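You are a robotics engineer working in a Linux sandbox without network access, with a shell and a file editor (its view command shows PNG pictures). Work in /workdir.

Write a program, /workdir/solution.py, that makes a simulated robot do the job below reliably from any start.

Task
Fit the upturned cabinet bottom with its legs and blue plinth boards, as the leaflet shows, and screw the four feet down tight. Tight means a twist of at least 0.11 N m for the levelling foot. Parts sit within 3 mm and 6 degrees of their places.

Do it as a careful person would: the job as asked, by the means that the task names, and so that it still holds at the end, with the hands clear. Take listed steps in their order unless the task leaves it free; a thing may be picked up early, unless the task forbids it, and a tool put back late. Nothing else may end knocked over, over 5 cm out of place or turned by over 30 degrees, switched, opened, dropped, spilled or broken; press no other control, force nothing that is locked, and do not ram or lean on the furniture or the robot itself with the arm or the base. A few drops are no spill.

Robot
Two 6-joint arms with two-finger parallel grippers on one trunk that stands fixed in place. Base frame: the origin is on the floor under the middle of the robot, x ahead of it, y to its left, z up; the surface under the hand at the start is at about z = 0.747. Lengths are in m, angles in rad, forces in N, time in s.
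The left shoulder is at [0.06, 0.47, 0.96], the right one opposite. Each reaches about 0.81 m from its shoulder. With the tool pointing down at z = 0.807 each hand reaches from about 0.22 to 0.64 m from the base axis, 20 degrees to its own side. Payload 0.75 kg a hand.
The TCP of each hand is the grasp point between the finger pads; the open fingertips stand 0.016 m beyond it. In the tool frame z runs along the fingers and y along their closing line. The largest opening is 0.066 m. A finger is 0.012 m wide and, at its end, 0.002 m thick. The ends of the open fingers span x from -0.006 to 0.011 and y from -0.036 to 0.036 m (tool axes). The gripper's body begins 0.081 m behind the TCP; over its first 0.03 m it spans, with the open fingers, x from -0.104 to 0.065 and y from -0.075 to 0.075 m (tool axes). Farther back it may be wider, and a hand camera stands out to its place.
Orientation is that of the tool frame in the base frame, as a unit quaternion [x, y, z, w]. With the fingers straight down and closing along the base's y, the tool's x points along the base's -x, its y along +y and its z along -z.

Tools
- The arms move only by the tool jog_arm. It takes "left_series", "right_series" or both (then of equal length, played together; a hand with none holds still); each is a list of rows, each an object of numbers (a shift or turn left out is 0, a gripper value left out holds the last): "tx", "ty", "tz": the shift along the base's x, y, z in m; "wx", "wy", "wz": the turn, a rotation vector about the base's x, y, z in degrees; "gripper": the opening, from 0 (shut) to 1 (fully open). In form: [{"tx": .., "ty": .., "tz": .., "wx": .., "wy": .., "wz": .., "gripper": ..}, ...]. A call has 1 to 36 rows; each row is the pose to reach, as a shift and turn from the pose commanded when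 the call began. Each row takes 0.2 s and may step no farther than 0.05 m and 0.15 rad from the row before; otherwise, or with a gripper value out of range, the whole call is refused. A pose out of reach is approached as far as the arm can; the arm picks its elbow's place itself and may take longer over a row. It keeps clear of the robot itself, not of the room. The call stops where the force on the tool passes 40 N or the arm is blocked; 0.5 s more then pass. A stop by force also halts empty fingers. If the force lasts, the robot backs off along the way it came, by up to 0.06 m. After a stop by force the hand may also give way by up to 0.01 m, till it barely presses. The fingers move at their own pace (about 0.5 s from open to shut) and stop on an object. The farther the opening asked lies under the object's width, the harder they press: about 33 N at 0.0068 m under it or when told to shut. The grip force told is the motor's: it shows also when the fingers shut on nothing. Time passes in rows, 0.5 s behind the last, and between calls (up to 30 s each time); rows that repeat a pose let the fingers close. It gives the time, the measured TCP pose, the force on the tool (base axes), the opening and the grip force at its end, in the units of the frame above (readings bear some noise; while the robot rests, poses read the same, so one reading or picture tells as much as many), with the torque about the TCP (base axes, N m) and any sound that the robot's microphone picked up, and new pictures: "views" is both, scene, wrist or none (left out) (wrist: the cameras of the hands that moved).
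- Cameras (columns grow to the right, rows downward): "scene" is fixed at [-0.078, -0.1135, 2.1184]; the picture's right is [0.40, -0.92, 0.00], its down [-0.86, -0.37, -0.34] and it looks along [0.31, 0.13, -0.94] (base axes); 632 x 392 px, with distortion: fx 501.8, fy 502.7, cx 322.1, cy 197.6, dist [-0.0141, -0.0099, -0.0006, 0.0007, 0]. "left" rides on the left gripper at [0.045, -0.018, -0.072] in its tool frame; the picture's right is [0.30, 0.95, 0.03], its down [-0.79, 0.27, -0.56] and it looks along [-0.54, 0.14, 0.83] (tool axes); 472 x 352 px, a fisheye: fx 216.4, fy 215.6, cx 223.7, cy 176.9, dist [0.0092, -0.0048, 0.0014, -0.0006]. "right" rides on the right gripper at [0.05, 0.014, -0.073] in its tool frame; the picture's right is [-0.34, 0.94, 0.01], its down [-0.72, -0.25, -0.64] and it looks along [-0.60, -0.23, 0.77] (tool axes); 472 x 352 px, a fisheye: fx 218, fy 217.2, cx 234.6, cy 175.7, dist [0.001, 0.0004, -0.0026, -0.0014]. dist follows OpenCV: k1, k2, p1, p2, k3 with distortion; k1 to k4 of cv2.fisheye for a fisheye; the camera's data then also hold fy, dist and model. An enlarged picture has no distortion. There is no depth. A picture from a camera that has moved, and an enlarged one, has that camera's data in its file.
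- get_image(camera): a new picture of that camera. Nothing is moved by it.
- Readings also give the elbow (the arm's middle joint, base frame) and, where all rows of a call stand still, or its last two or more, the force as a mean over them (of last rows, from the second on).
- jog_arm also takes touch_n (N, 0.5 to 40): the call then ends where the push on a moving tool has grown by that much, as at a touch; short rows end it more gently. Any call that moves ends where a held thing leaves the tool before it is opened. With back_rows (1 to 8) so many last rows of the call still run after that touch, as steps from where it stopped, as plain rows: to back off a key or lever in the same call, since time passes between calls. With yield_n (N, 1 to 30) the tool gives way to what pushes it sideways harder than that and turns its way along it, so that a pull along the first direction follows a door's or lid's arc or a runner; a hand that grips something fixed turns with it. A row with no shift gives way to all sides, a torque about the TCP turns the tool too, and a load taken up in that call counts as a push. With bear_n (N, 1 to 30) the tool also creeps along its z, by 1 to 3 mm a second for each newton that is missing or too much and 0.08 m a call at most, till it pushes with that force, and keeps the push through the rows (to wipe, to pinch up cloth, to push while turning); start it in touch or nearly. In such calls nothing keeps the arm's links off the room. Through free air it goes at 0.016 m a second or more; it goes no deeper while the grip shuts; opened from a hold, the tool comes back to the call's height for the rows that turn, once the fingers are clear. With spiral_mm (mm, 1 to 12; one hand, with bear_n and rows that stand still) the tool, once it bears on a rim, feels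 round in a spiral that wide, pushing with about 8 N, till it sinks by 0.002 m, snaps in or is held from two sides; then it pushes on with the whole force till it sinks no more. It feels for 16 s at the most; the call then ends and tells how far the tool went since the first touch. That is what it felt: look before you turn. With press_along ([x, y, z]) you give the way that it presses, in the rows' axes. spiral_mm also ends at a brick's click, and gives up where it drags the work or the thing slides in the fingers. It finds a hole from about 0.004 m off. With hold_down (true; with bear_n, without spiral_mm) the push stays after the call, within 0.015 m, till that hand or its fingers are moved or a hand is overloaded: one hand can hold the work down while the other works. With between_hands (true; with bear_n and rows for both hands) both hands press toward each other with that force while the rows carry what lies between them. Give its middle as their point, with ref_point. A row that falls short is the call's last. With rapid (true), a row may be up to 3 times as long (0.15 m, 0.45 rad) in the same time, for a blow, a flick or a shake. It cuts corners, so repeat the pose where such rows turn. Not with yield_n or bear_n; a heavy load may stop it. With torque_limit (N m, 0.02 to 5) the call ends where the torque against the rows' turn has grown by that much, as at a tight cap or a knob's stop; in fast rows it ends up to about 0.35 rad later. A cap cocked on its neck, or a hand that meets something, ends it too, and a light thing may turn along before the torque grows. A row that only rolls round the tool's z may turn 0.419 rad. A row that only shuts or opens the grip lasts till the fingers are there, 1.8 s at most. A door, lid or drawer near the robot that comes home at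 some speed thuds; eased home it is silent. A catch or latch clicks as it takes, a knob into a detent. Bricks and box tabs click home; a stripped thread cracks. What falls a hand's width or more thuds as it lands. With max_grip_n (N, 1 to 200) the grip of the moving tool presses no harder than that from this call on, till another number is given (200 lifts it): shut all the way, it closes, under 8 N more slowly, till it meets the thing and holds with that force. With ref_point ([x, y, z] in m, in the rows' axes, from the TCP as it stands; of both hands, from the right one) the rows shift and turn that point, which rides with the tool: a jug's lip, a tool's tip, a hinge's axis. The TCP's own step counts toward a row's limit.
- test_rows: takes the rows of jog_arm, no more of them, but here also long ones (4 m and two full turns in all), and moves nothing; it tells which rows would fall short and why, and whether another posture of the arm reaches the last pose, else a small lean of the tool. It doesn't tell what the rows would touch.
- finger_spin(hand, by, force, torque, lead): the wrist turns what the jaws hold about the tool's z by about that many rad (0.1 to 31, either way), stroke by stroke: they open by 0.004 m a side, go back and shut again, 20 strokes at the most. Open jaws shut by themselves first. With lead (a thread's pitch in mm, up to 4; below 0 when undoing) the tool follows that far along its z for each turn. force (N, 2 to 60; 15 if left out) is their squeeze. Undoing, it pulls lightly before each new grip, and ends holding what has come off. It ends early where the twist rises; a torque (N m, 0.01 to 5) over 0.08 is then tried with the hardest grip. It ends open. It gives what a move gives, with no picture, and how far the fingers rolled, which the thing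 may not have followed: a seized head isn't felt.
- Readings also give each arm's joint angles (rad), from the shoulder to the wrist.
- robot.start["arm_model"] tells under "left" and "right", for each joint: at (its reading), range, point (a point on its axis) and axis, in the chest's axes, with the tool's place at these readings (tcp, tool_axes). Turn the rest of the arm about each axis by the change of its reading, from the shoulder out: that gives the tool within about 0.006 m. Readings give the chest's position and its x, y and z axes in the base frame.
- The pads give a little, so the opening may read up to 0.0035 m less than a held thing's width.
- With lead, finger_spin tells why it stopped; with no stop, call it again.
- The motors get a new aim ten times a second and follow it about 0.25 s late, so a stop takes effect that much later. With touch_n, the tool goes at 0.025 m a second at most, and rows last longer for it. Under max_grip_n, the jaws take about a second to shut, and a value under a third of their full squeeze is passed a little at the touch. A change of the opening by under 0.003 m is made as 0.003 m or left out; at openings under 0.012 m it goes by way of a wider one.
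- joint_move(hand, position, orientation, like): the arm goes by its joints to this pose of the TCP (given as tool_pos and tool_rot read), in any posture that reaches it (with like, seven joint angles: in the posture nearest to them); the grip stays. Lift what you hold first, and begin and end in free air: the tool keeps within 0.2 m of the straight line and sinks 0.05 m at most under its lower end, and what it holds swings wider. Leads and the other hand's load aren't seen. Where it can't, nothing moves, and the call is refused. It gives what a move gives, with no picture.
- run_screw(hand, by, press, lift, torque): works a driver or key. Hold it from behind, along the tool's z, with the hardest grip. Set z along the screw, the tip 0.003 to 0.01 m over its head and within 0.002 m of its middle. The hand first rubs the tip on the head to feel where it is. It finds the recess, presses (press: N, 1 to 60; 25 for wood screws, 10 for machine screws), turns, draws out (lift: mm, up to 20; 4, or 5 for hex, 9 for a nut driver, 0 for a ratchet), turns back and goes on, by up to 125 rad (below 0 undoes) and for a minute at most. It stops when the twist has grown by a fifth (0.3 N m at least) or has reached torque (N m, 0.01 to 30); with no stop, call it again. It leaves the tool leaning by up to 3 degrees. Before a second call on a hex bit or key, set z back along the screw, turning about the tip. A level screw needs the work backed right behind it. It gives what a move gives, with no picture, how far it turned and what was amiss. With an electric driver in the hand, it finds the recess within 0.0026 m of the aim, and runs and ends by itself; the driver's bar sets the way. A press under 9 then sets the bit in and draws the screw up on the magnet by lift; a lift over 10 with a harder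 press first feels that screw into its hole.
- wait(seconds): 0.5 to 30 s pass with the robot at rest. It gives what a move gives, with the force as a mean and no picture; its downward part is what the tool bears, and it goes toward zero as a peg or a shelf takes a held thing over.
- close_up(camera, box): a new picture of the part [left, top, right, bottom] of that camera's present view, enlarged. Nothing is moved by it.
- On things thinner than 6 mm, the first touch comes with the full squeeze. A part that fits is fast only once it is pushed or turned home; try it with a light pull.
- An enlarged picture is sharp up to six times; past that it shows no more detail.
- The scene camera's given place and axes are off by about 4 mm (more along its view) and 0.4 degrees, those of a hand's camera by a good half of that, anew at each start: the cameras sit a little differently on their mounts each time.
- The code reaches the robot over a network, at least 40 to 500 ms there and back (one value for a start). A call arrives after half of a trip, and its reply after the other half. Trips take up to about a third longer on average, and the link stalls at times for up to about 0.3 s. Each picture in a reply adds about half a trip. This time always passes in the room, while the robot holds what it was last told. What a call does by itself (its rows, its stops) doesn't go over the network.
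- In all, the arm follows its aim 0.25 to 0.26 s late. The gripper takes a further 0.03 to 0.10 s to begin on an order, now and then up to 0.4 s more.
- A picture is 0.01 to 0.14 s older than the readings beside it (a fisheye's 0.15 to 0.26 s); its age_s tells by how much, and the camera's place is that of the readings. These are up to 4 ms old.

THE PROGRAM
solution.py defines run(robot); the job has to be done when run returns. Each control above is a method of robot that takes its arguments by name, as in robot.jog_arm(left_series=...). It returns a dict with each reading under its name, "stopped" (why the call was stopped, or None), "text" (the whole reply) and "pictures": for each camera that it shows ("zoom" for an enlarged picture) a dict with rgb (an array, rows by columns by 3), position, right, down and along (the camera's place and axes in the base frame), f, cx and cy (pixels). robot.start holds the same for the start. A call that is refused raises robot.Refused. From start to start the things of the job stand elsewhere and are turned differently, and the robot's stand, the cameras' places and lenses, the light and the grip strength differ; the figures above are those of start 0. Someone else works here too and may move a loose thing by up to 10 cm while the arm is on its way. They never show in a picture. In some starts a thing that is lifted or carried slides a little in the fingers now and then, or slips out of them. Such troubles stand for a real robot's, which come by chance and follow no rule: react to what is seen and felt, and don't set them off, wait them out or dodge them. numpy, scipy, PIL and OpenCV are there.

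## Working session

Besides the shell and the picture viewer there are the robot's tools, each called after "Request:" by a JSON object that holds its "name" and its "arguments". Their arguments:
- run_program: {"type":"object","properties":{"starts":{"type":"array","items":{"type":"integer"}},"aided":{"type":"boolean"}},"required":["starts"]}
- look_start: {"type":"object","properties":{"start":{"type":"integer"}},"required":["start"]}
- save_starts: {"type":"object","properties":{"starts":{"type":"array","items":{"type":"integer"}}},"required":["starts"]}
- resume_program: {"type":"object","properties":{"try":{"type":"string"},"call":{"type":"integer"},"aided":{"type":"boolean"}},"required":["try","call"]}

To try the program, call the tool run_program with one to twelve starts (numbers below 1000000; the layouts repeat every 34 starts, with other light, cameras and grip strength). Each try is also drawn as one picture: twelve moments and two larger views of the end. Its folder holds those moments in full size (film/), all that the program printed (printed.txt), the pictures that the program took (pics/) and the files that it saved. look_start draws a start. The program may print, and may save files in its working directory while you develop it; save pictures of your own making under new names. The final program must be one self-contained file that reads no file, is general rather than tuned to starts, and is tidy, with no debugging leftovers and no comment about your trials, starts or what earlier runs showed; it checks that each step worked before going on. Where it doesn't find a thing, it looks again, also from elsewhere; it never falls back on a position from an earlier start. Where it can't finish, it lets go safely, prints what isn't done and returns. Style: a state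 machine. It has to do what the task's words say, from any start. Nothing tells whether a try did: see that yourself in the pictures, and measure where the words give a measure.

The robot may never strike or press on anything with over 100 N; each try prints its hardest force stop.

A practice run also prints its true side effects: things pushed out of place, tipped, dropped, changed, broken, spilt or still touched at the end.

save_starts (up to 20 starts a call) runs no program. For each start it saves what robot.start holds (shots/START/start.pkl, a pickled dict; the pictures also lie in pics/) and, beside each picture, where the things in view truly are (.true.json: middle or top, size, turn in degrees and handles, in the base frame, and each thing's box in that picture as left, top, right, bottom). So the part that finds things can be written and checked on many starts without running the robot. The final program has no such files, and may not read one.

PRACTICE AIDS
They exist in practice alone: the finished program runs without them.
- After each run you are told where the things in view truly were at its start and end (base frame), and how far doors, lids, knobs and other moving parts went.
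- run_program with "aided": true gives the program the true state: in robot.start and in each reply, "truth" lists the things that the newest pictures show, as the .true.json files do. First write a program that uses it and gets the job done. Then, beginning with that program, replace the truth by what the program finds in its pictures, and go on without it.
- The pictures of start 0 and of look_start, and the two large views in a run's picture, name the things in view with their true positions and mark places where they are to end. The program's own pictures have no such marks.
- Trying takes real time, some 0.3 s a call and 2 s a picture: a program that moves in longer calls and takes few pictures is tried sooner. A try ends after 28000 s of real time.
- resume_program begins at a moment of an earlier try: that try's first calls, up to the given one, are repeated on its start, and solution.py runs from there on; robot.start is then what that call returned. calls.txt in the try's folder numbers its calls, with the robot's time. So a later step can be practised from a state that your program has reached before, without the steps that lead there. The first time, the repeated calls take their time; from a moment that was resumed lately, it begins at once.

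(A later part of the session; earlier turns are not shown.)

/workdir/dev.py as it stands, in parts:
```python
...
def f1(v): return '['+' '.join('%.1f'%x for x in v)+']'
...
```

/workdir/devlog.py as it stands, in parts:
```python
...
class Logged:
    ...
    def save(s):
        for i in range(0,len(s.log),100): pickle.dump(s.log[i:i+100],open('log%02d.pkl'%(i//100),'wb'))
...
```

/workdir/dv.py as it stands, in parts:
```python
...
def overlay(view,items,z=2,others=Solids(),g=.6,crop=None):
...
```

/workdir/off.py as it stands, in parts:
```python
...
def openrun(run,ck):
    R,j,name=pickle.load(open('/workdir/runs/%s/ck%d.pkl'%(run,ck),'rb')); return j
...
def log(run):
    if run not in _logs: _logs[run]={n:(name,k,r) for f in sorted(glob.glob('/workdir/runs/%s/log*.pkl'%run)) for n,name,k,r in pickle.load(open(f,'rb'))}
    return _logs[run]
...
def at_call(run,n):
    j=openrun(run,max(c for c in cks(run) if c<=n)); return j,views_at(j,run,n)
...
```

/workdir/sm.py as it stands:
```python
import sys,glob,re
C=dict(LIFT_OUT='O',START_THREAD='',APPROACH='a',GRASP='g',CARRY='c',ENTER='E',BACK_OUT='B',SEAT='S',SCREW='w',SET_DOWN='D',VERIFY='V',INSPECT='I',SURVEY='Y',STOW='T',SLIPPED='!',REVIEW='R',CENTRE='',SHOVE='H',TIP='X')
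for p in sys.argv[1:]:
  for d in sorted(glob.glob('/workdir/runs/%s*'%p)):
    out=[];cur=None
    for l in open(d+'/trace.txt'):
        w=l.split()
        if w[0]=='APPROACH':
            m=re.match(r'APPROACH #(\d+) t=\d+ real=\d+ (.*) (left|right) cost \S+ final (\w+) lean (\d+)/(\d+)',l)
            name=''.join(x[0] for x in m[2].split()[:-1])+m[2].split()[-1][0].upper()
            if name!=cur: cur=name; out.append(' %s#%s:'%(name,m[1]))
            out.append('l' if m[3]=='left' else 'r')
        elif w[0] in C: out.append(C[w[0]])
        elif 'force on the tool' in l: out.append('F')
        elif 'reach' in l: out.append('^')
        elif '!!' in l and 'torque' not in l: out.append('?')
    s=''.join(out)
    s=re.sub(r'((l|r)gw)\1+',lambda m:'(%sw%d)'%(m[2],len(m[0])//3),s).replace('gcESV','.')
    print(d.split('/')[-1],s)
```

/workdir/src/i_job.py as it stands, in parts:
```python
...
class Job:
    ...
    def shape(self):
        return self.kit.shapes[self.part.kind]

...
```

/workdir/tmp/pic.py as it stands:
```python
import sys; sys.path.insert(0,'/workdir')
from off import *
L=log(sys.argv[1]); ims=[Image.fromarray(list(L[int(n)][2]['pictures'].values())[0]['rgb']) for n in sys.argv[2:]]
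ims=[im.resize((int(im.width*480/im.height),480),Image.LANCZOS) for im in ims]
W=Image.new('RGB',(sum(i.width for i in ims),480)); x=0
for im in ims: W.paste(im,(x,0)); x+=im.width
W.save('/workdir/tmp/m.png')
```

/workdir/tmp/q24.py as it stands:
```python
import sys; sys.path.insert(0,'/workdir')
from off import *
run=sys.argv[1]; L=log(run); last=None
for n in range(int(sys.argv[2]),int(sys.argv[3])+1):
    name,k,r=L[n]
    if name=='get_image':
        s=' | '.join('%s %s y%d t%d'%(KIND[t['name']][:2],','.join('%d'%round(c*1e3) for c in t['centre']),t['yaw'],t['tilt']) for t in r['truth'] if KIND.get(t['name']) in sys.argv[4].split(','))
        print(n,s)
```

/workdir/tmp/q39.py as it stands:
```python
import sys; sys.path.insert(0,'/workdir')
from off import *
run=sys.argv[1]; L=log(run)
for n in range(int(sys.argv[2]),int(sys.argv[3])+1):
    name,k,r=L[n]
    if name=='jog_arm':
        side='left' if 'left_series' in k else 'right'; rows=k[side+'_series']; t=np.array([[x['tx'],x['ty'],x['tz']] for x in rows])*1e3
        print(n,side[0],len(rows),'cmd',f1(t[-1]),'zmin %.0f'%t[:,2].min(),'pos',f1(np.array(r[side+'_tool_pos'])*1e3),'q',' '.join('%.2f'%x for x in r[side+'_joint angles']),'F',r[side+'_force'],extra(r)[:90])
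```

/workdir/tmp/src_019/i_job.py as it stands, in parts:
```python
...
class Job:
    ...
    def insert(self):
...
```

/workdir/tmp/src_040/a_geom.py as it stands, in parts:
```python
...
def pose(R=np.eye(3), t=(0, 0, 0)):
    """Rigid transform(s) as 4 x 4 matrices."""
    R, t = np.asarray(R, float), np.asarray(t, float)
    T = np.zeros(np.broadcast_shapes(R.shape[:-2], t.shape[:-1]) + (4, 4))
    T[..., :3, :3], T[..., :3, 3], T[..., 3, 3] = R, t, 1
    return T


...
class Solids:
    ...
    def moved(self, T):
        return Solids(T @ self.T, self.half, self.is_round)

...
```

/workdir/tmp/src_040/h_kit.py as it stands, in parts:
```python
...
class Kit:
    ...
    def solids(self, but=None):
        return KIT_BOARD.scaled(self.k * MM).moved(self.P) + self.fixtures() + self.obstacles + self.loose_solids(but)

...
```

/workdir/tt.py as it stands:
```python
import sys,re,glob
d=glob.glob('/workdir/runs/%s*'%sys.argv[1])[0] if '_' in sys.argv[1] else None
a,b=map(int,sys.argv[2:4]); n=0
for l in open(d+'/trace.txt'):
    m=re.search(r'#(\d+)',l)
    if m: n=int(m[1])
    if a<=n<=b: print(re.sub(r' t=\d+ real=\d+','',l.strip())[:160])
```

```bash
cd /workdir; dmesg 2>/dev/null | grep -i -E "killed|oom" | tail -5; python sm.py 041; free -m
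```

```text
041_start23 Y flS#21:l. frS#55:rgrgcEBEBEBEBEBEBEBESV nlS#204:lgcEBEBESV nrS#259:r. flL#294:llgcEBESV frL#348:r. nlL#387:rgcDl. nrL#447:rrrgcDIr. flB#512:l. nlB#550:l. lsB#586:rgcDl. rsB#657:r.rgSVrgSVrgSVrgSV flF#778:rgcDlgcEwlgw frF#855:rgcEwrV(rw2)rgrgw nlF#982:rgcDlgcEwlgw nrF#1055:rgcEwrg(rw2) flF#1129:(lw3)V frF#1181:rgwrrgr(rw2)^(rw4)rg(rw4)VrgrgwVrgwVrgwV nlF#1509:(lw3)V nrF#1553:(rw3)^(rw3)VR flF#1663:lgV frF#1680:rgVrrrgVrgV nlF#1766:lgV nrF#1784:rgrgVR rsB#1833:rgOcDR frF#1874:rgVR flB#1914:lgV nlB#1929:lgVR rsB#1965:rgcEBESVrgVR frF#2071:rgVrrgVrgVrgVrgrgVR flB#2221:lgVlgV nlB#2255:lgVR rsB#2293:rgOcDR frF#2336:rgV nlF#2361:lg
041_start37 Y flS#21:l. frS#53:l. nlS#88:lIl. nrS#129:l. flL#163:l. frL#197:l. nlL#234:rgcDl. nrL#289:r. flB#327:l. nlB#363:lgcEBESV lsB#410:rgcDl.lgSVlgSVlgSBEBESVlgSV rsB#616:rgcDlgcEBEBESV flF#734:lgcEwlgw frF#780:rgcEw(lw3) nlF#858:rgcDlgcEBEwlgw nrF#1039:rgcEwlglgw?lgw flF#1128:(lw4)V frF#1183:(lw13)V nlF#1352:(lw4)V nrF#1409:(lw7)VR flF#1525:llgVR lsB#1567:lgVR flF#1602:lgVR
041_start38 Y flS#21:l. frS#55:l. nlS#89:l. nrS#121:l. flL#153:l. frL#188:rgcEBEBEBESV nlL#272:rgcDl. nrL#326:r. flB#362:l. nlB#397:l. lsB#430:rgcDl. rsB#501:rgcEBEBESV flF#584:rgcDlgcEwlgw frF#653:rgcEw(lw3) nlF#743:rgcDlgcEwlgw nrF#814:rgcEw(rw2)lgw? flF#906:(lw3)VlgwVlgwVlgwV frF#989:(lw9)V nlF#1109:(lw3)V nrF#1152:(lw6)VR flF#1252:lgV nlF#1268:lgVR lsB#1303:lgVlgVR flB#1355:lgVlgV nlB#1391:lgVR
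041_start39 Y flS#21:l. frS#54:lgcEBESV nlS#100:lgcEBESV nrS#137:l. flL#168:l. frL#201:lIl. nlL#258:rgcDl. nrL#314:r. flB#354:l. nlB#392:l. lsB#424:rgcDl.lgSV rsB#512:r.lgSV flF#584:lgcEwlgw frF#627:rgcDlgcEw(lw2) nlF#708:rgcDlgcEwlgw nrF#784:rgcEwlgw flF#835:(lw4)V frF#888:(lw4)lg(lw4)V nlF#1002:(lw4)V nrF#1058:(lw4)VR
041_start40 Y flS#21:lgcEBESV frS#62:l. nlS#92:ll. nrS#125:l. flL#159:l. frL#193:l. nlL#227:rgcDl. nrL#281:r.
041_start50 Y flS#21:l. frS#57:l. nlS#94:ll. nrS#125:ll. flL#157:l. frL#190:l. nlL#226:rgcDl. nrL#280:rgcEBESV flB#332:l. nlB#367:lgcEBESV lsB#415:rgcDl. rsB#490:r. flF#538:lgcEwlgw frF#591:rgcEw(lw3) nlF#670:rgcDlgcEwlgw nrF#747:rgcEw(lw3) flF#827:(lw3)V frF#873:(lw9)V nlF#995:(lw3)V nrF#1036:(lw5)VR flF#1119:lgVR
041_start60 Y flS#22:lgcESBESBESBESBESBESBESBESBETcDl. frS#257:ll. nlS#295:l. nrS#324:lgcFFD?Tc?DIllgcDIYIIIYI
041_start61 Y flS#22:lgcEBESV frS#66:l.lglgSV nlS#125:ll. nrS#163:l. flL#191:l. frL#224:l. nlL#270:rgcDl. nrL#329:r. flB#371:l. nlB#408:l. lsB#444:rgcDl. rsB#509:rgcDlgcEBESVlgSVlVlgSV flF#650:lgcEwlgw frF#695:lgcEwlgw nlF#745:rgcDlgcEwlgw nrF#828:rgcDlgcEwlgw flF#902:(lw4)V frF#958:(lw4)V nlF#1016:(lw4)V nrF#1070:(lw4)VR flF#1144:lgV nlF#1163:lgVR lsB#1197:lgVlgVlgSVR
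041_start62 Y flS#21:l. frS#52:ll. nlS#88:lgcEBESV nrS#126:lgcEBESV flL#169:l. frL#204:l. nlL#240:l. nrL#269:r. flB#309:l. nlB#348:l. lsB#380:rgc?Ir
041_start66 Y flS#22:lgcEBEBEBEBEBEBEBEBETcDl. frS#166:l. nlS#198:l. nrS#225:ll. flL#258:l. frL#289:lgcEBESV nlL#336:l. nrL#371:l. flB#405:l.Y nlB#454:l. lsB#487:rgc?I?rgcDl.I rsB#579:lI
               total        used        free      shared  buff/cache   available
Mem:            3983         373        2713          13        1146        3610
Swap:              0           0           0
```

```bash
cd /workdir; python tt.py 041_start60 0 80 | cut -c1-150 | head -64; python tt.py 041_start60 320 365 | cut -c1-200
```

```text
GAUGE #0
grip 66.0 -> 65.9 F [-0.5 0.8 0.2]
see work 0.90 174 [1.0 -1.0 -0.6 0.1 -0.0 -0.1] #2
gauge left True [-1.1 -0.6 0.8 -0.1 0.0 0.1]
grip 66.0 -> 65.9 F [-1.3 -1.4 -0.8]
see work 0.92 174 [1.9 -0.5 -0.9 -0.0 0.0 0.0] #4
gauge right True [-1.9 0.8 0.9 0.0 -0.0 -0.0]
SEEK_PANEL #4
see panel 0.94 277 [-7.7 -3.3 9.5 2.2 -1.2 0.8] #8
see panel 0.37 233 [-7.7 5.3 4.6 -1.5 -1.3 0.4] #8
SURVEY #8
see panel 0.95 305 [-14.8 3.1 -4.2 -0.0 0.4 -0.0] #10
see panel 0.95 215 [-1.2 -1.1 -0.5 0.0 0.2 0.2] #12
see panel 0.68 352 [-2.2 -1.9 2.6 -0.3 0.1 -0.0] #14
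see panel 0.70 352 [0.8 6.1 1.4 0.7 -0.7 -1.4] #14
see panel 0.34 352 [5.1 -1.0 1.2 0.3 1.1 -0.9] #14
see panel 0.34 352 [8.7 1.6 -17.4 -1.1 1.4 1.4] #14
see panel 0.91 309 [-1.1 -0.8 -0.6 -1.5 -1.1 2.1] #18
see panel 0.72 234 [2.7 -2.4 -1.4 -0.1 -0.3 -0.1] #20
see panel 0.56 267 [3.9 -2.4 -1.2 0.0 -0.5 -0.1] #22
see panel 0.55 267 [-9.6 -0.6 -3.8 1.2 0.6 -0.5] #22
see panel 0.33 189 [-7.9 11.1 44.0 2.8 -1.7 0.6] #22
see work 0.30 408 [-0.2 -7.3 -0.0 0.0 -0.0 -0.0] #22
see work 0.33 401 [0.0 -1.7 -0.0 0.0 -0.0 0.0] #22
see work 0.30 396 [0.1 9.4 -0.0 0.0 -0.0 0.0] #22
see work 0.54 229 [8.7 4.0 15.7 -1.6 1.0 0.0] #22
found {'long': 2, 'short': 2, 'leg': 4, 'socket': 4, 'foot': 4} long 8.1 (496,381,792) t0; long 6.0 (565,530,792) t0; short 7.7 (408,-129,791) t0; soc
CHOOSE #22
APPROACH #22 far left socket left cost 0.0 final True lean 0/0 at [385.9 238.4 778.4]
see socket 0.79 191 [-0.5 1.8 -1.4 0.5 0.4 0.6] #26
see socket 0.58 174 [0.1 -0.1 -0.0 -0.2 -0.2 0.0] #26
see socket 0.77 163 [0.1 -0.3 -1.2 -1.2 0.1 -0.4] #28
see socket 0.63 165 [-0.1 0.3 0.5 0.7 -0.2 0.1] #28
GRASP #28
grip 0.0 -> 31.6 F [-0.7 0.4 6.8] [0.4 0.8 -0.4 0.1 0.1 0.2]
CARRY #30
see socket 0.73 182 [-0.1 0.2 0.0 0.3 -0.7 0.1] #34
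see panel 0.68 82 [-1.6 -0.8 -0.7 0.0 0.1 0.0] #34
ENTER #34
hover 17.5 [-1.0 -0.1 18.3 -0.3 0.0 -0.7] F [0.5 -0.4 2.1] #35
see socket 0.78 182 [0.0 0.1 -0.1 0.2 -0.0 0.1] #37
see panel 0.67 70 [-0.5 -0.5 -0.1 -0.0 0.0 0.1] #37
opening [0.0 -0.0 0.0 0.0 0.0 0.0] pinch -0.0
hover 14.0 [0.2 0.8 13.5 0.1 0.0 -0.1] F [-2.1 1.1 1.4] #41
press 8 to 2.5 [-0.1 -0.3 4.8 -0.0 0.0 -0.0] F [-2.1 1.3 10.0] load 8.9 #46
SEAT #46
press 22 to 0.0 [-0.1 -0.7 4.7 -0.0 0.0 -0.0] F [-6.1 3.2 22.4] load 22.9 #49
see socket 0.76 182 [-0.0 0.0 0.0 -0.0 -0.1 0.0] #51
see panel 0.77 82 [-0.5 -0.3 -0.4 0.0 0.0 0.1] #51
press 30 to 0.0 [0.2 -1.6 5.0 -0.1 -0.1 0.1] F [-4.7 2.7 26.7] load 30.9 #53
see socket 0.74 182 [0.0 0.0 0.0 0.0 -0.1 -0.0] #55
see panel 0.72 84 [-0.0 0.1 -0.1 0.0 -0.0 0.0] #55
BACK_OUT #55
ENTER #57
hover 17.5 [1.8 2.2 16.7 0.7 -0.4 -0.1] F [-2.1 0.5 1.1] #58
see socket 0.79 182 [-0.0 -0.0 0.0 -0.0 0.1 0.0] #60
see panel 0.67 105 [0.6 -0.1 0.2 -0.0 -0.0 -0.0] #60
opening [0.0 -0.0 0.0 0.0 0.0 0.0] pinch -0.0
hover 14.0 [-0.2 0.0 14.7 -0.1 -0.0 0.2] F [0.4 -0.7 1.5] #62
press 9 to 2.5 [0.3 -0.5 4.8 -0.2 0.1 0.1] F [1.9 -1.2 12.7] load 9.6 #68
SEAT #68
press 22 to 0.0 [0.5 -0.4 4.7 -0.2 0.1 0.0] F [-2.1 1.4 20.9] load 22.8 #71
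see socket 0.74 182 [0.0 0.0 0.0 0.0 -0.1 -0.0] #73
see panel 0.73 83 [-0.4 0.1 -0.3 0.0 0.0 0.0] #73
VERIFY #322
see work 0.74 579 [-0.7 0.2 -0.8 0.0 0.1 0.1] #324
see socket 0.79 358 [0.2 0.9 2.2 0.1 -0.1 0.2] #324
see socket 0.55 386 [-0.1 0.6 0.7 0.8 0.0 0.1] #324
misfit [-0.5 0.7 0.4 0.2 0.2 -0.0] True
CHOOSE #324
APPROACH #324 near right socket left cost 12.2 final False lean 45/45 at [571.6 -28.7 777.0]
see socket 0.79 163 [-1.7 0.7 -1.0 -0.2 0.4 -3.4] #326
see socket 0.71 163 [0.1 -0.1 -0.1 -0.1 -0.0 -0.2] #326
see socket 0.70 166 [0.3 0.4 1.0 0.5 -0.8 0.5] #328
see socket 0.63 164 [-0.2 0.2 0.1 0.1 0.1 -0.1] #328
GRASP #328
grip 0.0 -> 35.1 F [-11.2 9.8 3.6] [1.9 -0.5 0.8 0.2 -0.6 -0.5]
CARRY #330
!! #332 stopped in row 7 (left hand): the force on the tool passed its limit at 40 N (the readings are from after the stop); the commanded pose is now the mea
!! #333 stopped in row 6 (left hand): the force on the tool passed its limit at 40 N (the readings are from after the stop); the commanded pose is now the mea
see socket 0.52 194 [0.6 -1.4 -0.6 -6.4 -2.9 0.3] #335
see socket 0.55 199 [0.5 -1.8 -0.9 -6.5 -3.3 1.3] #335
see socket 0.57 193 [-0.1 -0.0 -0.2 4.3 1.7 0.2] #335
see socket 0.29 119 [-0.7 0.8 0.6 0.0 -0.2 -0.1] #335
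see socket 0.43 187 [-0.5 0.3 2.5 3.7 2.0 0.0] #335
see socket 0.31 105 [-2.1 3.0 -10.5 -2.9 -1.3 0.1] #335
see work 0.13 48 [0.7 1.8 -0.1 0.1 -0.0 0.0] #335
see work 0.20 45 [-2.9 3.1 -3.4 0.4 0.5 -0.1] #335
SET_DOWN #335
!! #336 heard: thud, thud
hover 15.0 [-30.2 14.0 26.2 -2.1 3.0 -3.4] F [-8.2 -0.9 16.8] #336
press 2 to -8.0 [-30.3 18.4 31.7 -1.1 3.2 -3.0] F [-9.7 -4.3 10.2] load 9.0 #337
press 5 to -8.0 [-30.3 18.4 31.7 -1.1 3.2 -3.0] F [-9.7 -4.3 10.2] load 9.0 #337
STOW #337
CARRY #337
!! #338 heard: thud, thud, thud, thud
see socket 0.18 198 [-8.0 -1.9 -5.4 -0.1 0.4 0.0] #341
see socket 0.31 186 [-14.2 -7.4 -1.6 -2.6 8.1 3.9] #341
see socket 0.16 200 [-7.7 -3.8 -8.6 -2.2 7.8 0.5] #341
see socket 0.21 202 [-13.5 -5.5 -2.3 2.1 -7.4 0.3] #341
see socket 0.21 137 [10.4 1.4 9.3 0.1 -0.6 0.4] #341
see socket 0.30 138 [-10.0 -1.8 -10.3 0.9 -6.2 0.7] #341
see work 0.21 624 [1.7 -1.3 1.2 0.0 -0.3 -0.1] #341
see work 0.23 603 [1.0 -3.6 2.0 -0.0 -0.1 -0.7] #341
see work 0.30 569 [5.5 -4.8 0.5 0.1 0.1 -2.3] #341
SET_DOWN #341
hover 15.0 [-0.5 0.7 15.6 -0.0 0.3 -0.5] F [1.1 -1.4 2.2] #342
press 2 to -8.0 [1.5 1.4 -8.4 0.4 -0.5 0.4] F [-1.7 3.6 1.7] load 0.0 #349
RELEASE #349
grip 41.0 -> 41.0 F [0.2 1.5 0.1]
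INSPECT #352
see work 0.16 582 [0.0 0.2 -0.0 0.0 -0.0 0.1] #354
see work 0.16 586 [-0.4 -2.1 0.3 -0.2 -0.1 0.0] #354
see work 0.18 589 [6.1 18.4 -0.1 0.0 0.0 -0.1] #354
see work 0.16 709 [0.2 0.3 -0.1 0.0 0.0 0.0] #356
see work 0.19 666 [1.6 3.3 -1.0 0.5 0.2 0.2] #356
see work 0.23 584 [30.3 9.4 1.0 -0.0 -0.2 -0.2] #356
see work 0.13 506 [-0.9 -0.6 -0.3 -0.1 0.2 0.0] #358
see work 0.13 506 [-1.0 -1.0 -0.4 -0.1 0.2 0.1] #358
see work 0.13 506 [-1.5 -4.1 -0.2 -0.0 0.1 0.2] #358
found {'socket': 1} socket 2.4 (336,190,772) t26
CHOOSE #358
APPROACH #358 near right socket left cost 9.2 final True lean 20/45 at [336.5 190.3 773.0]
see socket 0.73 188 [-0.1 -3.0 -8.3 1.2 5.2 -1.9] #361
see socket 0.55 177 [-0.3 0.1 1.0 0.7 1.0 0.1] #361
CHOOSE #361
APPROACH #361 near right socket left cost 9.4 final False lean 1/0 at [336.4 187.3 764.7]
see socket 0.74 210 [0.0 0.6 1.0 -0.1 -0.9 -0.1] #364
see socket 0.55 206 [-0.4 0.0 0.8 0.6 1.4 0.3] #364
```

View /workdir/runs/041_start60/film.png

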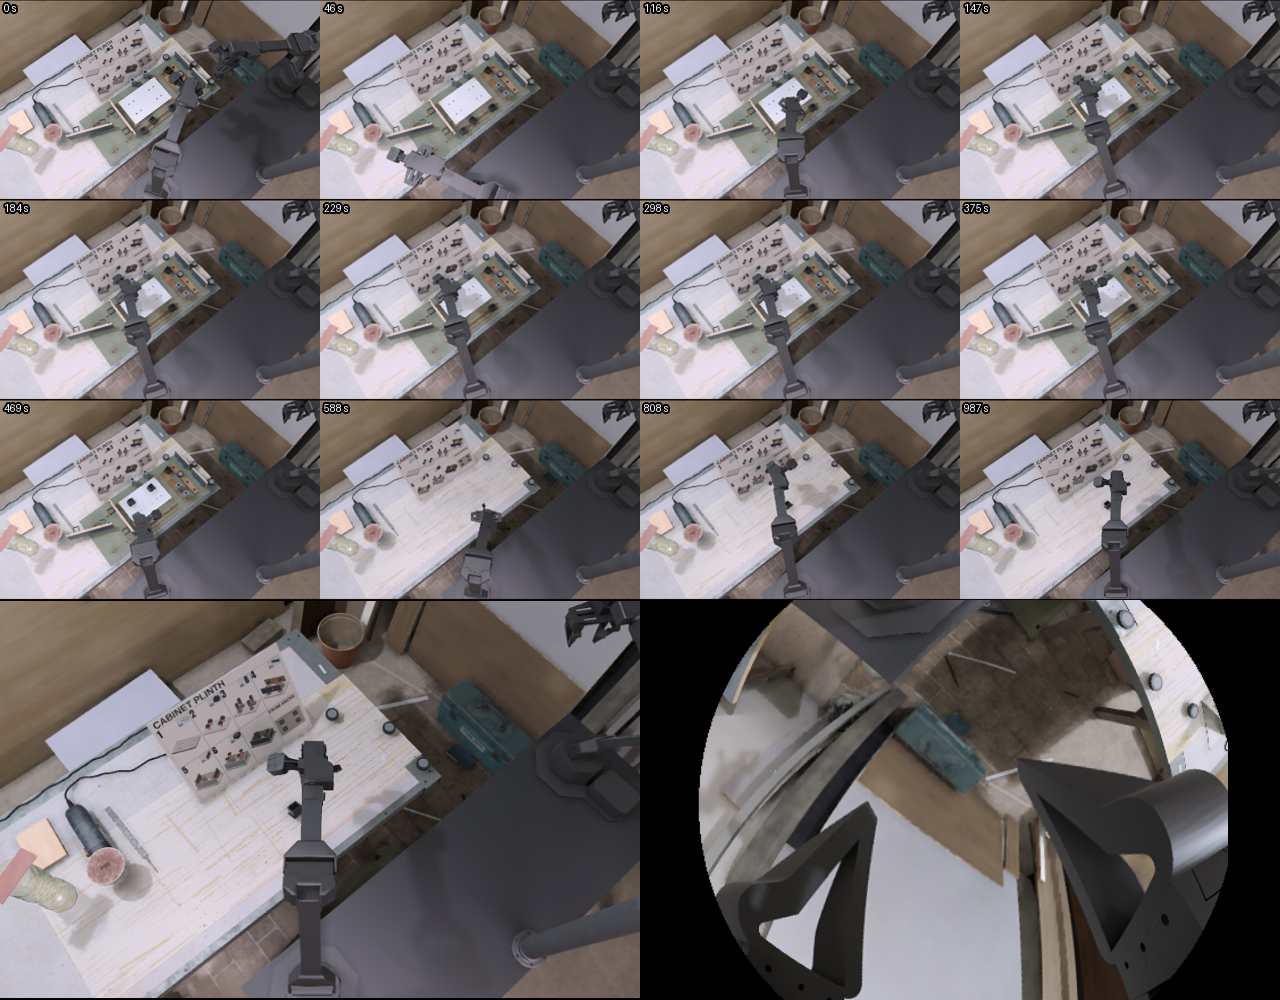

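```bash
cd /workdir; python tmp/q39.py 041_start60 324 339; python tmp/pic.py 041_start60 326 328 334 340 50 51; python tmp/q24.py 041_start60 30 56 socket;  python tmp/q24.py 041_start60 320 341 socket,leg
```

```text
325 l 33 cmd [91.8 -294.7 -4.3] zmin -4 pos [566.6 -23.8 843.0] q 0.72 1.01 0.00 0.83 0.37 0.59 -0.63 F [-0.8, 1.2, 1.6] 
327 l 6 cmd [1.6 3.5 -22.4] zmin -22 pos [564.5 -22.0 819.9] q 0.70 1.06 0.00 0.82 0.47 0.61 -0.78 F [-2.9, 1.8, 2.1] 
329 l 4 cmd [-1.0 -7.5 -24.7] zmin -25 pos [566.2 -22.9 789.7] q 0.70 1.11 0.00 0.81 0.49 0.55 -0.81 F [-9.1, 8.8, 3.6] 
330 l 2 cmd [0.0 0.0 0.0] zmin 0 pos [567.2 -23.2 790.3] q 0.70 1.12 0.00 0.80 0.47 0.55 -0.80 F [-11.2, 9.8, 3.6] 
331 l 5 cmd [0.8 -0.4 54.8] zmin 19 pos [559.7 -20.1 790.7] q 0.71 1.10 0.00 0.81 0.42 0.61 -0.75 F [24.1, -20.4, -16.6] 
332 l 36 cmd [-150.8 77.7 82.4] zmin -25 pos [543.7 -10.3 792.6] q 0.72 1.08 0.00 0.78 0.33 0.76 -0.68 F [-0.7, 3.0, 1.9] stopped in row 7 (left hand): the force on the tool passed its limit at 40 N (the readings
333 l 36 cmd [-124.4 67.5 126.8] zmin 25 pos [531.4 0.0 794.5] q 0.72 1.08 0.00 0.75 0.27 0.90 -0.63 F [-1.8, 2.5, 2.2] stopped in row 6 (left hand): the force on the tool passed its limit at 40 N (the readings
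336 l 18 cmd [-162.6 94.0 0.5] zmin 0 pos [355.3 59.7 826.5] q 1.18 0.56 0.00 1.77 -1.07 0.72 1.83 F [-8.2, -0.9, 16.8] heard: thud, thud
337 l 2 cmd [0.3 -1.3 18.4] zmin 18 pos [351.5 60.0 831.9] q 1.18 0.54 0.00 1.77 -1.02 0.72 1.79 F [-9.7, -4.3, 10.2] 
338 l 5 cmd [-17.8 -29.3 53.3] zmin 19 pos [354.1 62.4 862.9] q 1.18 0.47 0.00 1.77 -0.98 0.77 1.73 F [-0.2, 0.4, -4.4] heard: thud, thud, thud, thud
339 l 20 cmd [17.3 160.0 -60.9] zmin -61 pos [373.8 216.6 821.2] q 0.98 0.38 0.00 2.13 -1.12 0.73 2.04 F [1.5, -1.1, 3.6] 
33 so 365,319,779 y84 t0 | so 543,270,818 y90 t1 | so 570,-24,778 y-166 t0 | so 368,108,779 y79 t0
36 so 365,319,779 y84 t0 | so 541,268,806 y89 t1 | so 570,-24,778 y-166 t0 | so 368,108,779 y79 t0
50 so 365,319,779 y84 t0 | so 541,268,793 y89 t1 | so 570,-24,778 y-166 t0 | so 368,108,779 y79 t0
54 so 365,319,779 y84 t0 | so 542,268,793 y89 t1 | so 570,-24,778 y-166 t0 | so 368,108,779 y79 t0
323 so 470,273,783 y89 t0 | le 374,7,797 y87 t0 | so 544,271,783 y-91 t0 | le 438,7,797 y94 t0 | so 570,-24,778 y-166 t0 | le 634,189,795 y80 t0 | so 542,126,783 y89 t0 | le 626,101,795 y133 t0
334 so 436,298,783 y88 t0 | le 334,35,797 y86 t0 | so 510,295,783 y-92 t0 | le 398,33,797 y92 t0 | so 533,-1,780 y-165 t3 | le 598,211,795 y78 t0 | so 505,151,783 y88 t0 | le 589,124,795 y132 t0
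340 so 202,322,17 y124 t180 | le 146,119,59 y84 t90 | so 149,330,17 y-90 t180 | le 168,87,59 y-88 t90 | so 339,207,806 y-146 t34 | le -123,118,59 y54 t90 | so 66,254,23 y17 t70 | le -360,266,33 y-26 t0
```

View /workdir/tmp/m.png

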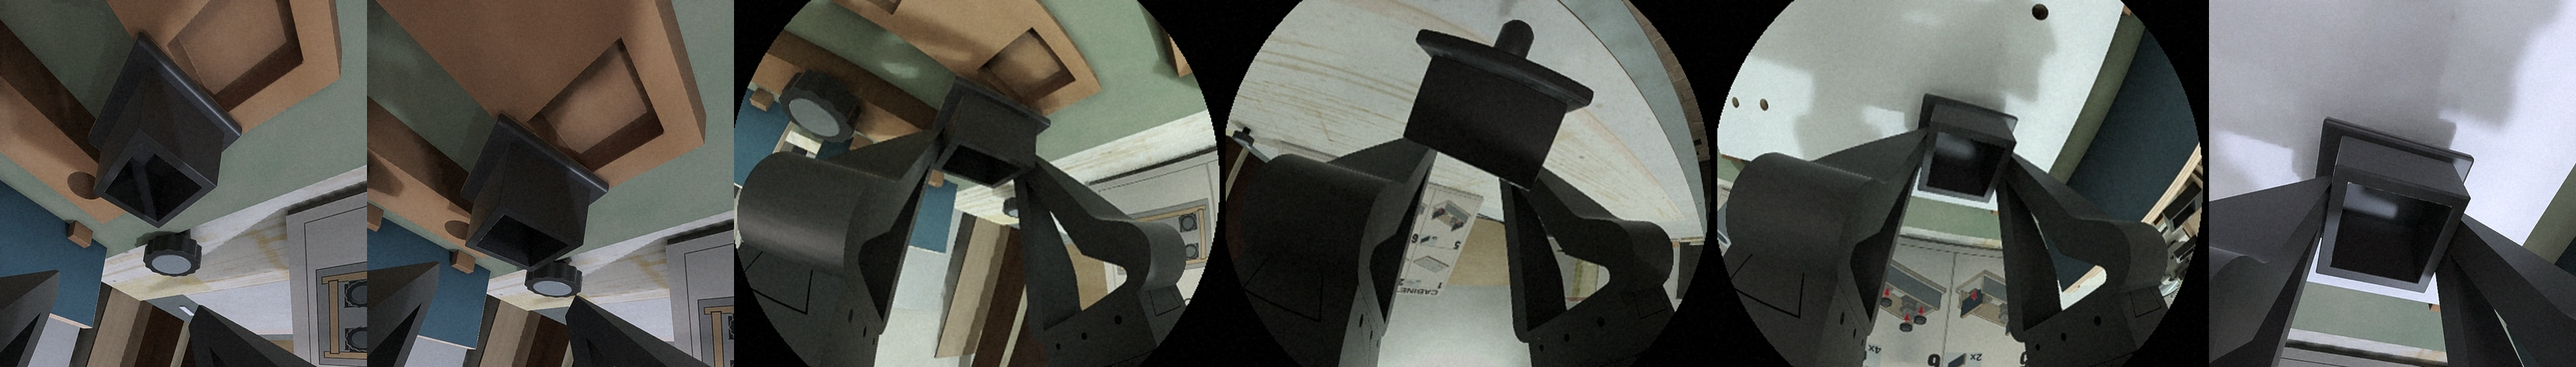

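```bash
cd /workdir; cat tmp/pic.py; sed -n 1,280p src/c_vision.py
```

```text
import sys; sys.path.insert(0,'/workdir')
from off import *
L=log(sys.argv[1]); ims=[Image.fromarray(list(L[int(n)][2]['pictures'].values())[0]['rgb']) for n in sys.argv[2:]]
ims=[im.resize((int(im.width*480/im.height),480),Image.LANCZOS) for im in ims]
W=Image.new('RGB',(sum(i.width for i in ims),480)); x=0
for im in ims: W.paste(im,(x,0)); x+=im.width
W.save('/workdir/tmp/m.png')


# ---------------------------------------------------------------- pictures and model fitting

class View:
    """A picture with its camera. T is the camera's pose; blind masks what is of no use."""

    def __init__(self, picture):
        self.rgb = picture['rgb']
        u, _, vt = np.linalg.svd(np.array([picture['right'], picture['down'], picture['along']], float).T)
        self.T = pose(u @ vt, picture['position'])
        self.focal = np.array([picture['f'], picture.get('fy', picture['f'])], float)
        self.centre = np.array([picture['cx'], picture['cy']], float)
        self.fisheye = picture.get('model') == 'fisheye'
        self.dist = picture.get('dist')
        self.size = np.array(self.rgb.shape[1::-1])
        self.tone = cv2.GaussianBlur(self.rgb.astype(np.float32), (0, 0), 0.7)
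        self.blind = np.zeros(self.rgb.shape[:2], bool)
        self.riders = Solids()

    @property
    def eye(self):
        return self.T[:3, 3]

    @property
    def fingers(self):
        return self.riders.moved(self.T)

    def shade(self, riders):
        """Notes the solids that ride with the camera, and the rim of a fisheye's picture."""
        self.riders = riders
        if self.fisheye:
            v, u = np.indices(self.blind.shape)
            self.blind = np.hypot(u - self.size[0] / 2, v - self.size[1] / 2) > 222

    def hidden_by(self, solids):
        """The mask of the pixels that these solids cover."""
        uv = np.stack(np.indices(self.size[::-1] // 4)[::-1], -1) * 4 + 1.5
        mask = solids.hide(self.eye, self.eye + self.rays(uv.reshape(-1, 2))).reshape(uv.shape[:2])
        return cv2.resize(mask.astype(np.float32), tuple(self.size)) > 0.25

    def _distort(self, xy):
        if self.dist is None:
            return xy
        r2 = (xy ** 2).sum(-1, keepdims=True)
        if self.fisheye:
            return xy * np.polyval(np.r_[self.dist[::-1], 1], r2)
        k1, k2, p1, p2, k3 = self.dist
        r2 = np.minimum(r2, 1.5)
        swapped = xy[..., ::-1]
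        return (xy * np.polyval([k3, k2, k1, 1], r2) + 2 * xy * swapped * [p1, p2]
                + (r2 + 2 * xy ** 2) * [p2, p1])

    def project(self, points):
        p = (points - self.eye) @ self.T[:3, :3]
        if self.fisheye:
            r = norm(p[..., :2]) + 1e-12
            xy = p[..., :2] * (np.minimum(np.arctan2(r, p[..., 2]), 1.7) / r)[..., None]
        else:
            xy = p[..., :2] / np.maximum(p[..., 2:], 1e-4)
        return self.centre + self.focal * self._distort(xy)

    def rays(self, uv):
        seen = (np.asarray(uv, float) - self.centre) / self.focal
        xy = seen
        for _ in range(6):
            xy = xy + seen - self._distort(xy)
        r = norm(xy)[..., None] + 1e-12
        d = (xy * np.sin(r) / r, np.cos(r)) if self.fisheye else (xy, np.ones_like(r))
        return unit(np.concatenate(d, -1)) @ self.T[:3, :3].T

    def on_level(self, uv, z):
        d = self.rays(uv)
        return self.eye + d * ((z - self.eye[2]) / np.minimum(d[..., 2], -1e-3))[..., None]

    def usable(self, uv, margin=2):
        inside = ((uv >= margin) & (uv <= self.size - 1 - margin)).all(-1)
        ij = np.clip(np.rint(uv), 0, self.size - 1).astype(int)
        return inside & ~self.blind[ij[..., 1], ij[..., 0]]

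    def cells(self, uv):
        """Rows and columns in a map of the picture that has a border of one cell."""
        ij = (np.clip(np.rint(uv), -1, self.size) + 1).astype(int)
        return ij[..., 1], ij[..., 0]

    def sample(self, image, uv):
        grid = uv.reshape(len(uv), -1, 2).astype(np.float32)
        found = cv2.remap(image, grid, None, cv2.INTER_LINEAR, borderMode=cv2.BORDER_REPLICATE)
        return found.reshape(uv.shape[:-1] + image.shape[2:])


def seen_edges(shape, T, eye, others=Solids()):
    """Indices of the edge points that face the eye and that nothing hides."""
    e = shape.edges
    sight = unit(at(inv(T), eye) - e[:, :3])
    a, b = (sight * e[:, 6:9]).sum(1), (sight * e[:, 9:12]).sum(1)
    across = abs((sight * e[:, 3:6]).sum(1)) < 0.97
    index = np.flatnonzero(across & np.where(e[:, 12] > 0, a * b < 0, np.maximum(a, b) > 0.05))
    lifted = apply(T, e[index, :3] + 0.3 * MM * (e[index, 6:9] + e[index, 9:12]))
    return index[~(shape.solids.moved(T) + others).hide(eye, lifted)]


def seen_faces(shape, T, eye, others=Solids()):
    f = shape.faces
    index = np.flatnonzero((unit(at(inv(T), eye) - f[:, :3]) * f[:, 3:6]).sum(1) > 0.2)
    lifted = apply(T, f[index, :3] + 0.3 * MM * f[index, 3:6])
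    return index[~(shape.solids.moved(T) + others).hide(eye, lifted)]


def edge_lines(view, edges, T):
    """World points, pixels and unit tangents in the picture of edge rows."""
    points = apply(T, edges[..., :3])
    uv = view.project(points)
    ahead = view.project(points + 1e-4 * edges[..., 3:6] @ np.swapaxes(T[..., :3, :3], -1, -2))
    return points, uv, unit(ahead - uv)


def nearest_edges(view, uv, tangent, reach):
    """How far along its normal each point has an edge of the picture, and how clear that is."""
    normal = tangent[:, ::-1] * [-1, 1]
    count = int(np.ceil(reach)) + 2
    steps = np.arange(-count, count + 1)
    grid = (uv[:, None, None] + normal[:, None, None] * steps[:, None, None]
            + tangent[:, None, None] * np.array([-3, -1.5, 0, 1.5, 3])[:, None])
    tones = view.sample(view.tone, grid)
    across = norm((tones[:, 2:] - tones[:, :-2]).mean(2))
    along = norm(tones[:, 1:-1, 3] - tones[:, 1:-1, 1]) * 2 / 3
    contrast = (np.maximum(across - along, 0) / (tones[:, 1:-1].mean((2, 3)) + 20))[:, 1:-1]
    clear = contrast ** 2 / (contrast ** 2 + 0.06 ** 2)
    left, mid, right = across[:, :-2], across[:, 1:-1], across[:, 2:]
    offset = steps[2:-2] + np.clip((right - left) / (2 * np.maximum(2 * mid - left - right, 1e-6)), -0.5, 0.5)
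    clear = clear * (mid >= left) * (mid > right)
    best = (clear * (1 + contrast) * np.exp(-(offset / reach) ** 2)).argmax(1)[:, None]
    return normal, np.take_along_axis(offset, best, 1)[:, 0], np.take_along_axis(clear, best, 1)[:, 0]


class Fit:
    """A fitted pose with the share of its edges that the pictures bear out."""

    def __init__(self, T, score=0.0, count=0, information=np.zeros((6, 6))):
        self.T, self.score, self.count, self.information = T, score, count, information

    def noise(self):
        return np.linalg.inv(self.information + 100 * np.eye(6)) / 2 + covariance(0.1 * MM, 3e-4)


def better(fit, rival):
    """The rival if it is clearly the better of two fits."""
    return rival if rival.score > fit.score + 0.06 and rival.count > 0.4 * fit.count else fit


def edge_equations(view, edges, T, reach, pivot):
    """A row for each edge point in the picture: how it moves with a step of its shape about the pivot,
    how far off the picture has an edge, and how clear that is."""
    points, uv, tangent = edge_lines(view, edges, T)
    ok = view.usable(uv)
    if ok.sum() < 3:
        return np.zeros((0, 8))
    points, uv = points[ok], uv[ok]
    normal, offset, clear = nearest_edges(view, uv, tangent[ok], reach)
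    slope = ((view.project(points[:, None] + 1e-5 * np.eye(3)) - uv[:, None]) * normal[:, None]).sum(2) / 1e-5
    return np.c_[slope, np.cross(points - pivot, slope), offset, clear]


def solve_edges(rows, reach, stiffness, to_prior):
    """The step that suits these equations best, its information, and how well each row agrees with it."""
    J, offset, clear = rows[:, :-2], rows[:, -2], rows[:, -1]
    step = np.zeros(len(stiffness))
    for width in (reach / 2, reach / 3, reach / 3):
        weight = clear / (1 + ((offset - J @ step) / width) ** 2) ** 2 / (1 + width ** 2) / 4
        information = J.T @ (J * weight[:, None])
        step = np.linalg.solve(information + stiffness, J.T @ (weight * offset) + stiffness @ to_prior)
    return step, information, clear * np.exp(-0.5 * (offset - J @ step) ** 2)


def refine(shape, T, views, spread, others=Solids(), reaches=(6, 4, 3, 2, 1.5, 1.5), prior=None):
    """Gauss-Newton fit of a shape's edges; spread is the prior pose's covariance about its middle."""
    prior = T if prior is None else prior
    stiffness = np.linalg.inv(spread)
    for i, reach in enumerate(reaches):
        if i % 3 == 0:
            seen = [shape.edges[seen_edges(shape, T, v.eye, others + v.fingers)] for v in views]
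        pivot = at(T, shape.middle)
        rows = np.vstack([edge_equations(view, edges, T, reach, pivot) for view, edges in zip(views, seen)])
        if not len(rows):
            return Fit(T)
        step, information, agreement = solve_edges(rows, reach, stiffness, gap(T, prior, pivot))
        T = nudge(T, step, pivot)
    return Fit(T, agreement.mean(), len(rows), information)


def fit_together(shapes, homes, spreads, stations, doubt):
    """Fits shapes round their homes together with the cameras that see them.

    A station is a list of views from one place; doubt is its covariance about the first home."""
    pivot, count, views = homes[0][:3, 3], len(shapes), sum(stations, [])
    stiffness = np.kron(np.eye(count + len(stations)), np.linalg.inv(doubt))
    for i, (shape, home, spread) in enumerate(zip(shapes, homes, spreads)):
        lever = np.eye(6)
        lever[:3, 3:] = np.cross(np.eye(3), at(home, shape.middle) - pivot).T
        stiffness[6 * i:6 * i + 6, 6 * i:6 * i + 6] = lever.T @ np.linalg.inv(spread) @ lever
    fits = [Fit(home) for home in homes]
    for reaches in ((6, 5, 4, 3), (4, 3, 2, 1.5, 1.5)):
        seen = {}
        for i, shape in enumerate(shapes):
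            others = sum((s.solids.moved(f.T) for s, f in zip(shapes, fits) if f is not fits[i]), Solids())
            fits[i] = search(shape, homes[i], views, spreads[i], others, tries=2000, keep=3)
            for view in views:
                seen[i, view] = shape.edges[seen_edges(shape, fits[i].T, view.eye, others + view.fingers)]
        for reach in reaches:
            rows = []
            for (i, view), edges in seen.items():
                some = edge_equations(view, edges, fits[i].T, reach, pivot)
                signs = np.r_[np.eye(count)[i], [-(view in station) for station in stations]]
                rows.append(np.c_[np.kron(signs, some[:, :6]), some[:, 6:]])
            to_prior = [gap(fit.T, home, pivot) for fit, home in zip(fits, homes)] + [np.zeros(6)] * len(stations)
            steps = solve_edges(np.vstack(rows), reach, stiffness, np.concatenate(to_prior))[0].reshape(-1, 6)
            for things, step in zip([[fit] for fit in fits] + stations, steps):
                for thing in things:
                    thing.T = nudge(thing.T, step, pivot)
    return fits


def edge_maps(view, tolerance):
    """For eight directions: how clear an edge running that way is near each pixel."""
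    cache = view.__dict__.setdefault('maps', {})
    if tolerance not in cache:
        gx, gy = (cv2.Sobel(np.log(view.tone + 20), cv2.CV_32F, i, 1 - i, scale=0.25) for i in (1, 0))
        xx, xy, yy = (cv2.GaussianBlur((a * b).sum(2), (0, 0), 1.0) for a, b in ((gx, gx), (gx, gy), (gy, gy)))
        power = np.hypot(xx - yy, 2 * xy)
        direction = np.arctan2(2 * xy, xx - yy) / 2 + np.pi / 2
        clear = power / (power + 0.07 ** 2)
        kernel = cv2.getStructuringElement(cv2.MORPH_ELLIPSE, (2 * tolerance + 1,) * 2)
        maps = []
        for i in range(8):
            fit = (clear * np.exp(-(wrap(direction - i * np.pi / 8, np.pi) / 0.35) ** 2)).astype(np.float32)
            fit = cv2.GaussianBlur(cv2.dilate(fit, kernel), (0, 0), 0.3 + tolerance / 2)
            maps.append(np.where(view.blind, np.float32(0.25), fit))
        cache[tolerance] = np.pad(np.stack(maps, -1), ((1, 1), (1, 1), (0, 0)), constant_values=0.25)
    return cache[tolerance]


def edge_votes(view, edges, poses, tolerance):
    """For each pose: the response of the edge maps under each edge point, and its cell."""
    _, uv, tangent = edge_lines(view, edges, poses)
    cells = view.cells(uv)
    return edge_maps(view, tolerance)[cells + (np.rint(heading(tangent) * 8 / np.pi).astype(int) % 8,)], cells


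def thin(rows, count, exactly=False):
    return rows[np.linspace(0, len(rows) - 1, count if exactly else min(count, len(rows))).astype(int)]


def search(shape, T, views, spread, others=Solids(), tries=4000, keep=6):
    """The best fit of a shape among poses scattered round T."""
    rng = np.random.default_rng(0)
    root = np.linalg.cholesky(spread)
    pivot = at(T, shape.middle)
    seen = [thin(shape.edges[seen_edges(shape, T, v.eye, others + v.fingers)], 90) for v in views]
    used = [(v, e) for v, e in zip(views, seen) if len(e) > 3]
    if not used:
        return Fit(T)
    steps = rng.normal(size=(tries, 6))
    for tolerance, scatter in ((5, 0.25), (3, 0.1), (2, 0)):
        poses = nudge(T, steps @ root.T, pivot)
        votes = in_batches(lambda some: np.hstack([edge_votes(v, e, some, tolerance)[0] for v, e in used]).mean(1),
                           poses, 2000)
        order = np.argsort(0.004 * (steps ** 2).sum(1) - votes)
        if scatter:
            steps = np.repeat(steps[order[:60]], 25, 0)
            steps = steps + scatter * rng.normal(size=steps.shape)
    marks = thin(shape.edges[:, :3], 12)
    starts, shown = [T], []
    for candidate in poses[order[:400]]:
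        uv = views[0].project(apply(candidate, marks))
        if len(starts) <= keep and all(norm(uv - other).mean() > 3 for other in shown):
            starts.append(candidate)
            shown.append(uv)
    fits = [refine(shape, start, views, spread, others, prior=T) for start in starts]
    return max(fits, key=lambda f: f.score - 0.004 * norm(np.linalg.solve(root, gap(T, f.T, pivot))) ** 2)
```

```bash
cd /workdir; cat > tmp/q52.py <<'E'
import sys; sys.path.insert(0,'/workdir')
from off import *
run='041_start60'
j=openrun(run,22); print(j.kit.k,len(j.sightings)); L=log(run)
ims=[]
for v,cam,k,noise in j.sightings:
    T=v.T@inv(pose(cam[:3,:3],cam[:3,3]*j.kit.k/k))
    print(f1(gap(j.kit.P,T)*U))
    ims.append(overlay(v,[(j.kit.shapes['panel'],T,(255,0,0))],z=2)[:480])
j,vs=at_call(run,37)
j.fix(vs,j.shape.solids.moved(j.arm.carried))
ims.append(overlay(vs[0],[(j.kit.shapes['panel'],j.kit.P,(255,0,0))],z=2)[:480])
while len(ims)%2: ims.append(ims[0]*0)
Image.fromarray(np.vstack([np.hstack(ims[i:i+2]) for i in range(0,len(ims),2)])).save('/workdir/tmp/m.png')
for t in L[8][2]['truth']:
    if 'panel' in t['name']: print(t)
E
python tmp/q52.py
```

```text
0.9527678498510759 6
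[-0.1 -0.0 0.3 -0.1 0.1 -0.1]
[0.2 0.1 -0.4 -0.3 0.1 -0.1]
[-0.2 0.3 0.4 -0.0 0.1 0.0]
[-0.0 -0.2 -0.2 0.4 -0.5 0.3]
[-0.0 -0.0 0.0 -0.0 -0.0 -0.0]
[0.1 -0.1 -0.1 0.1 -0.1 0.0]
```

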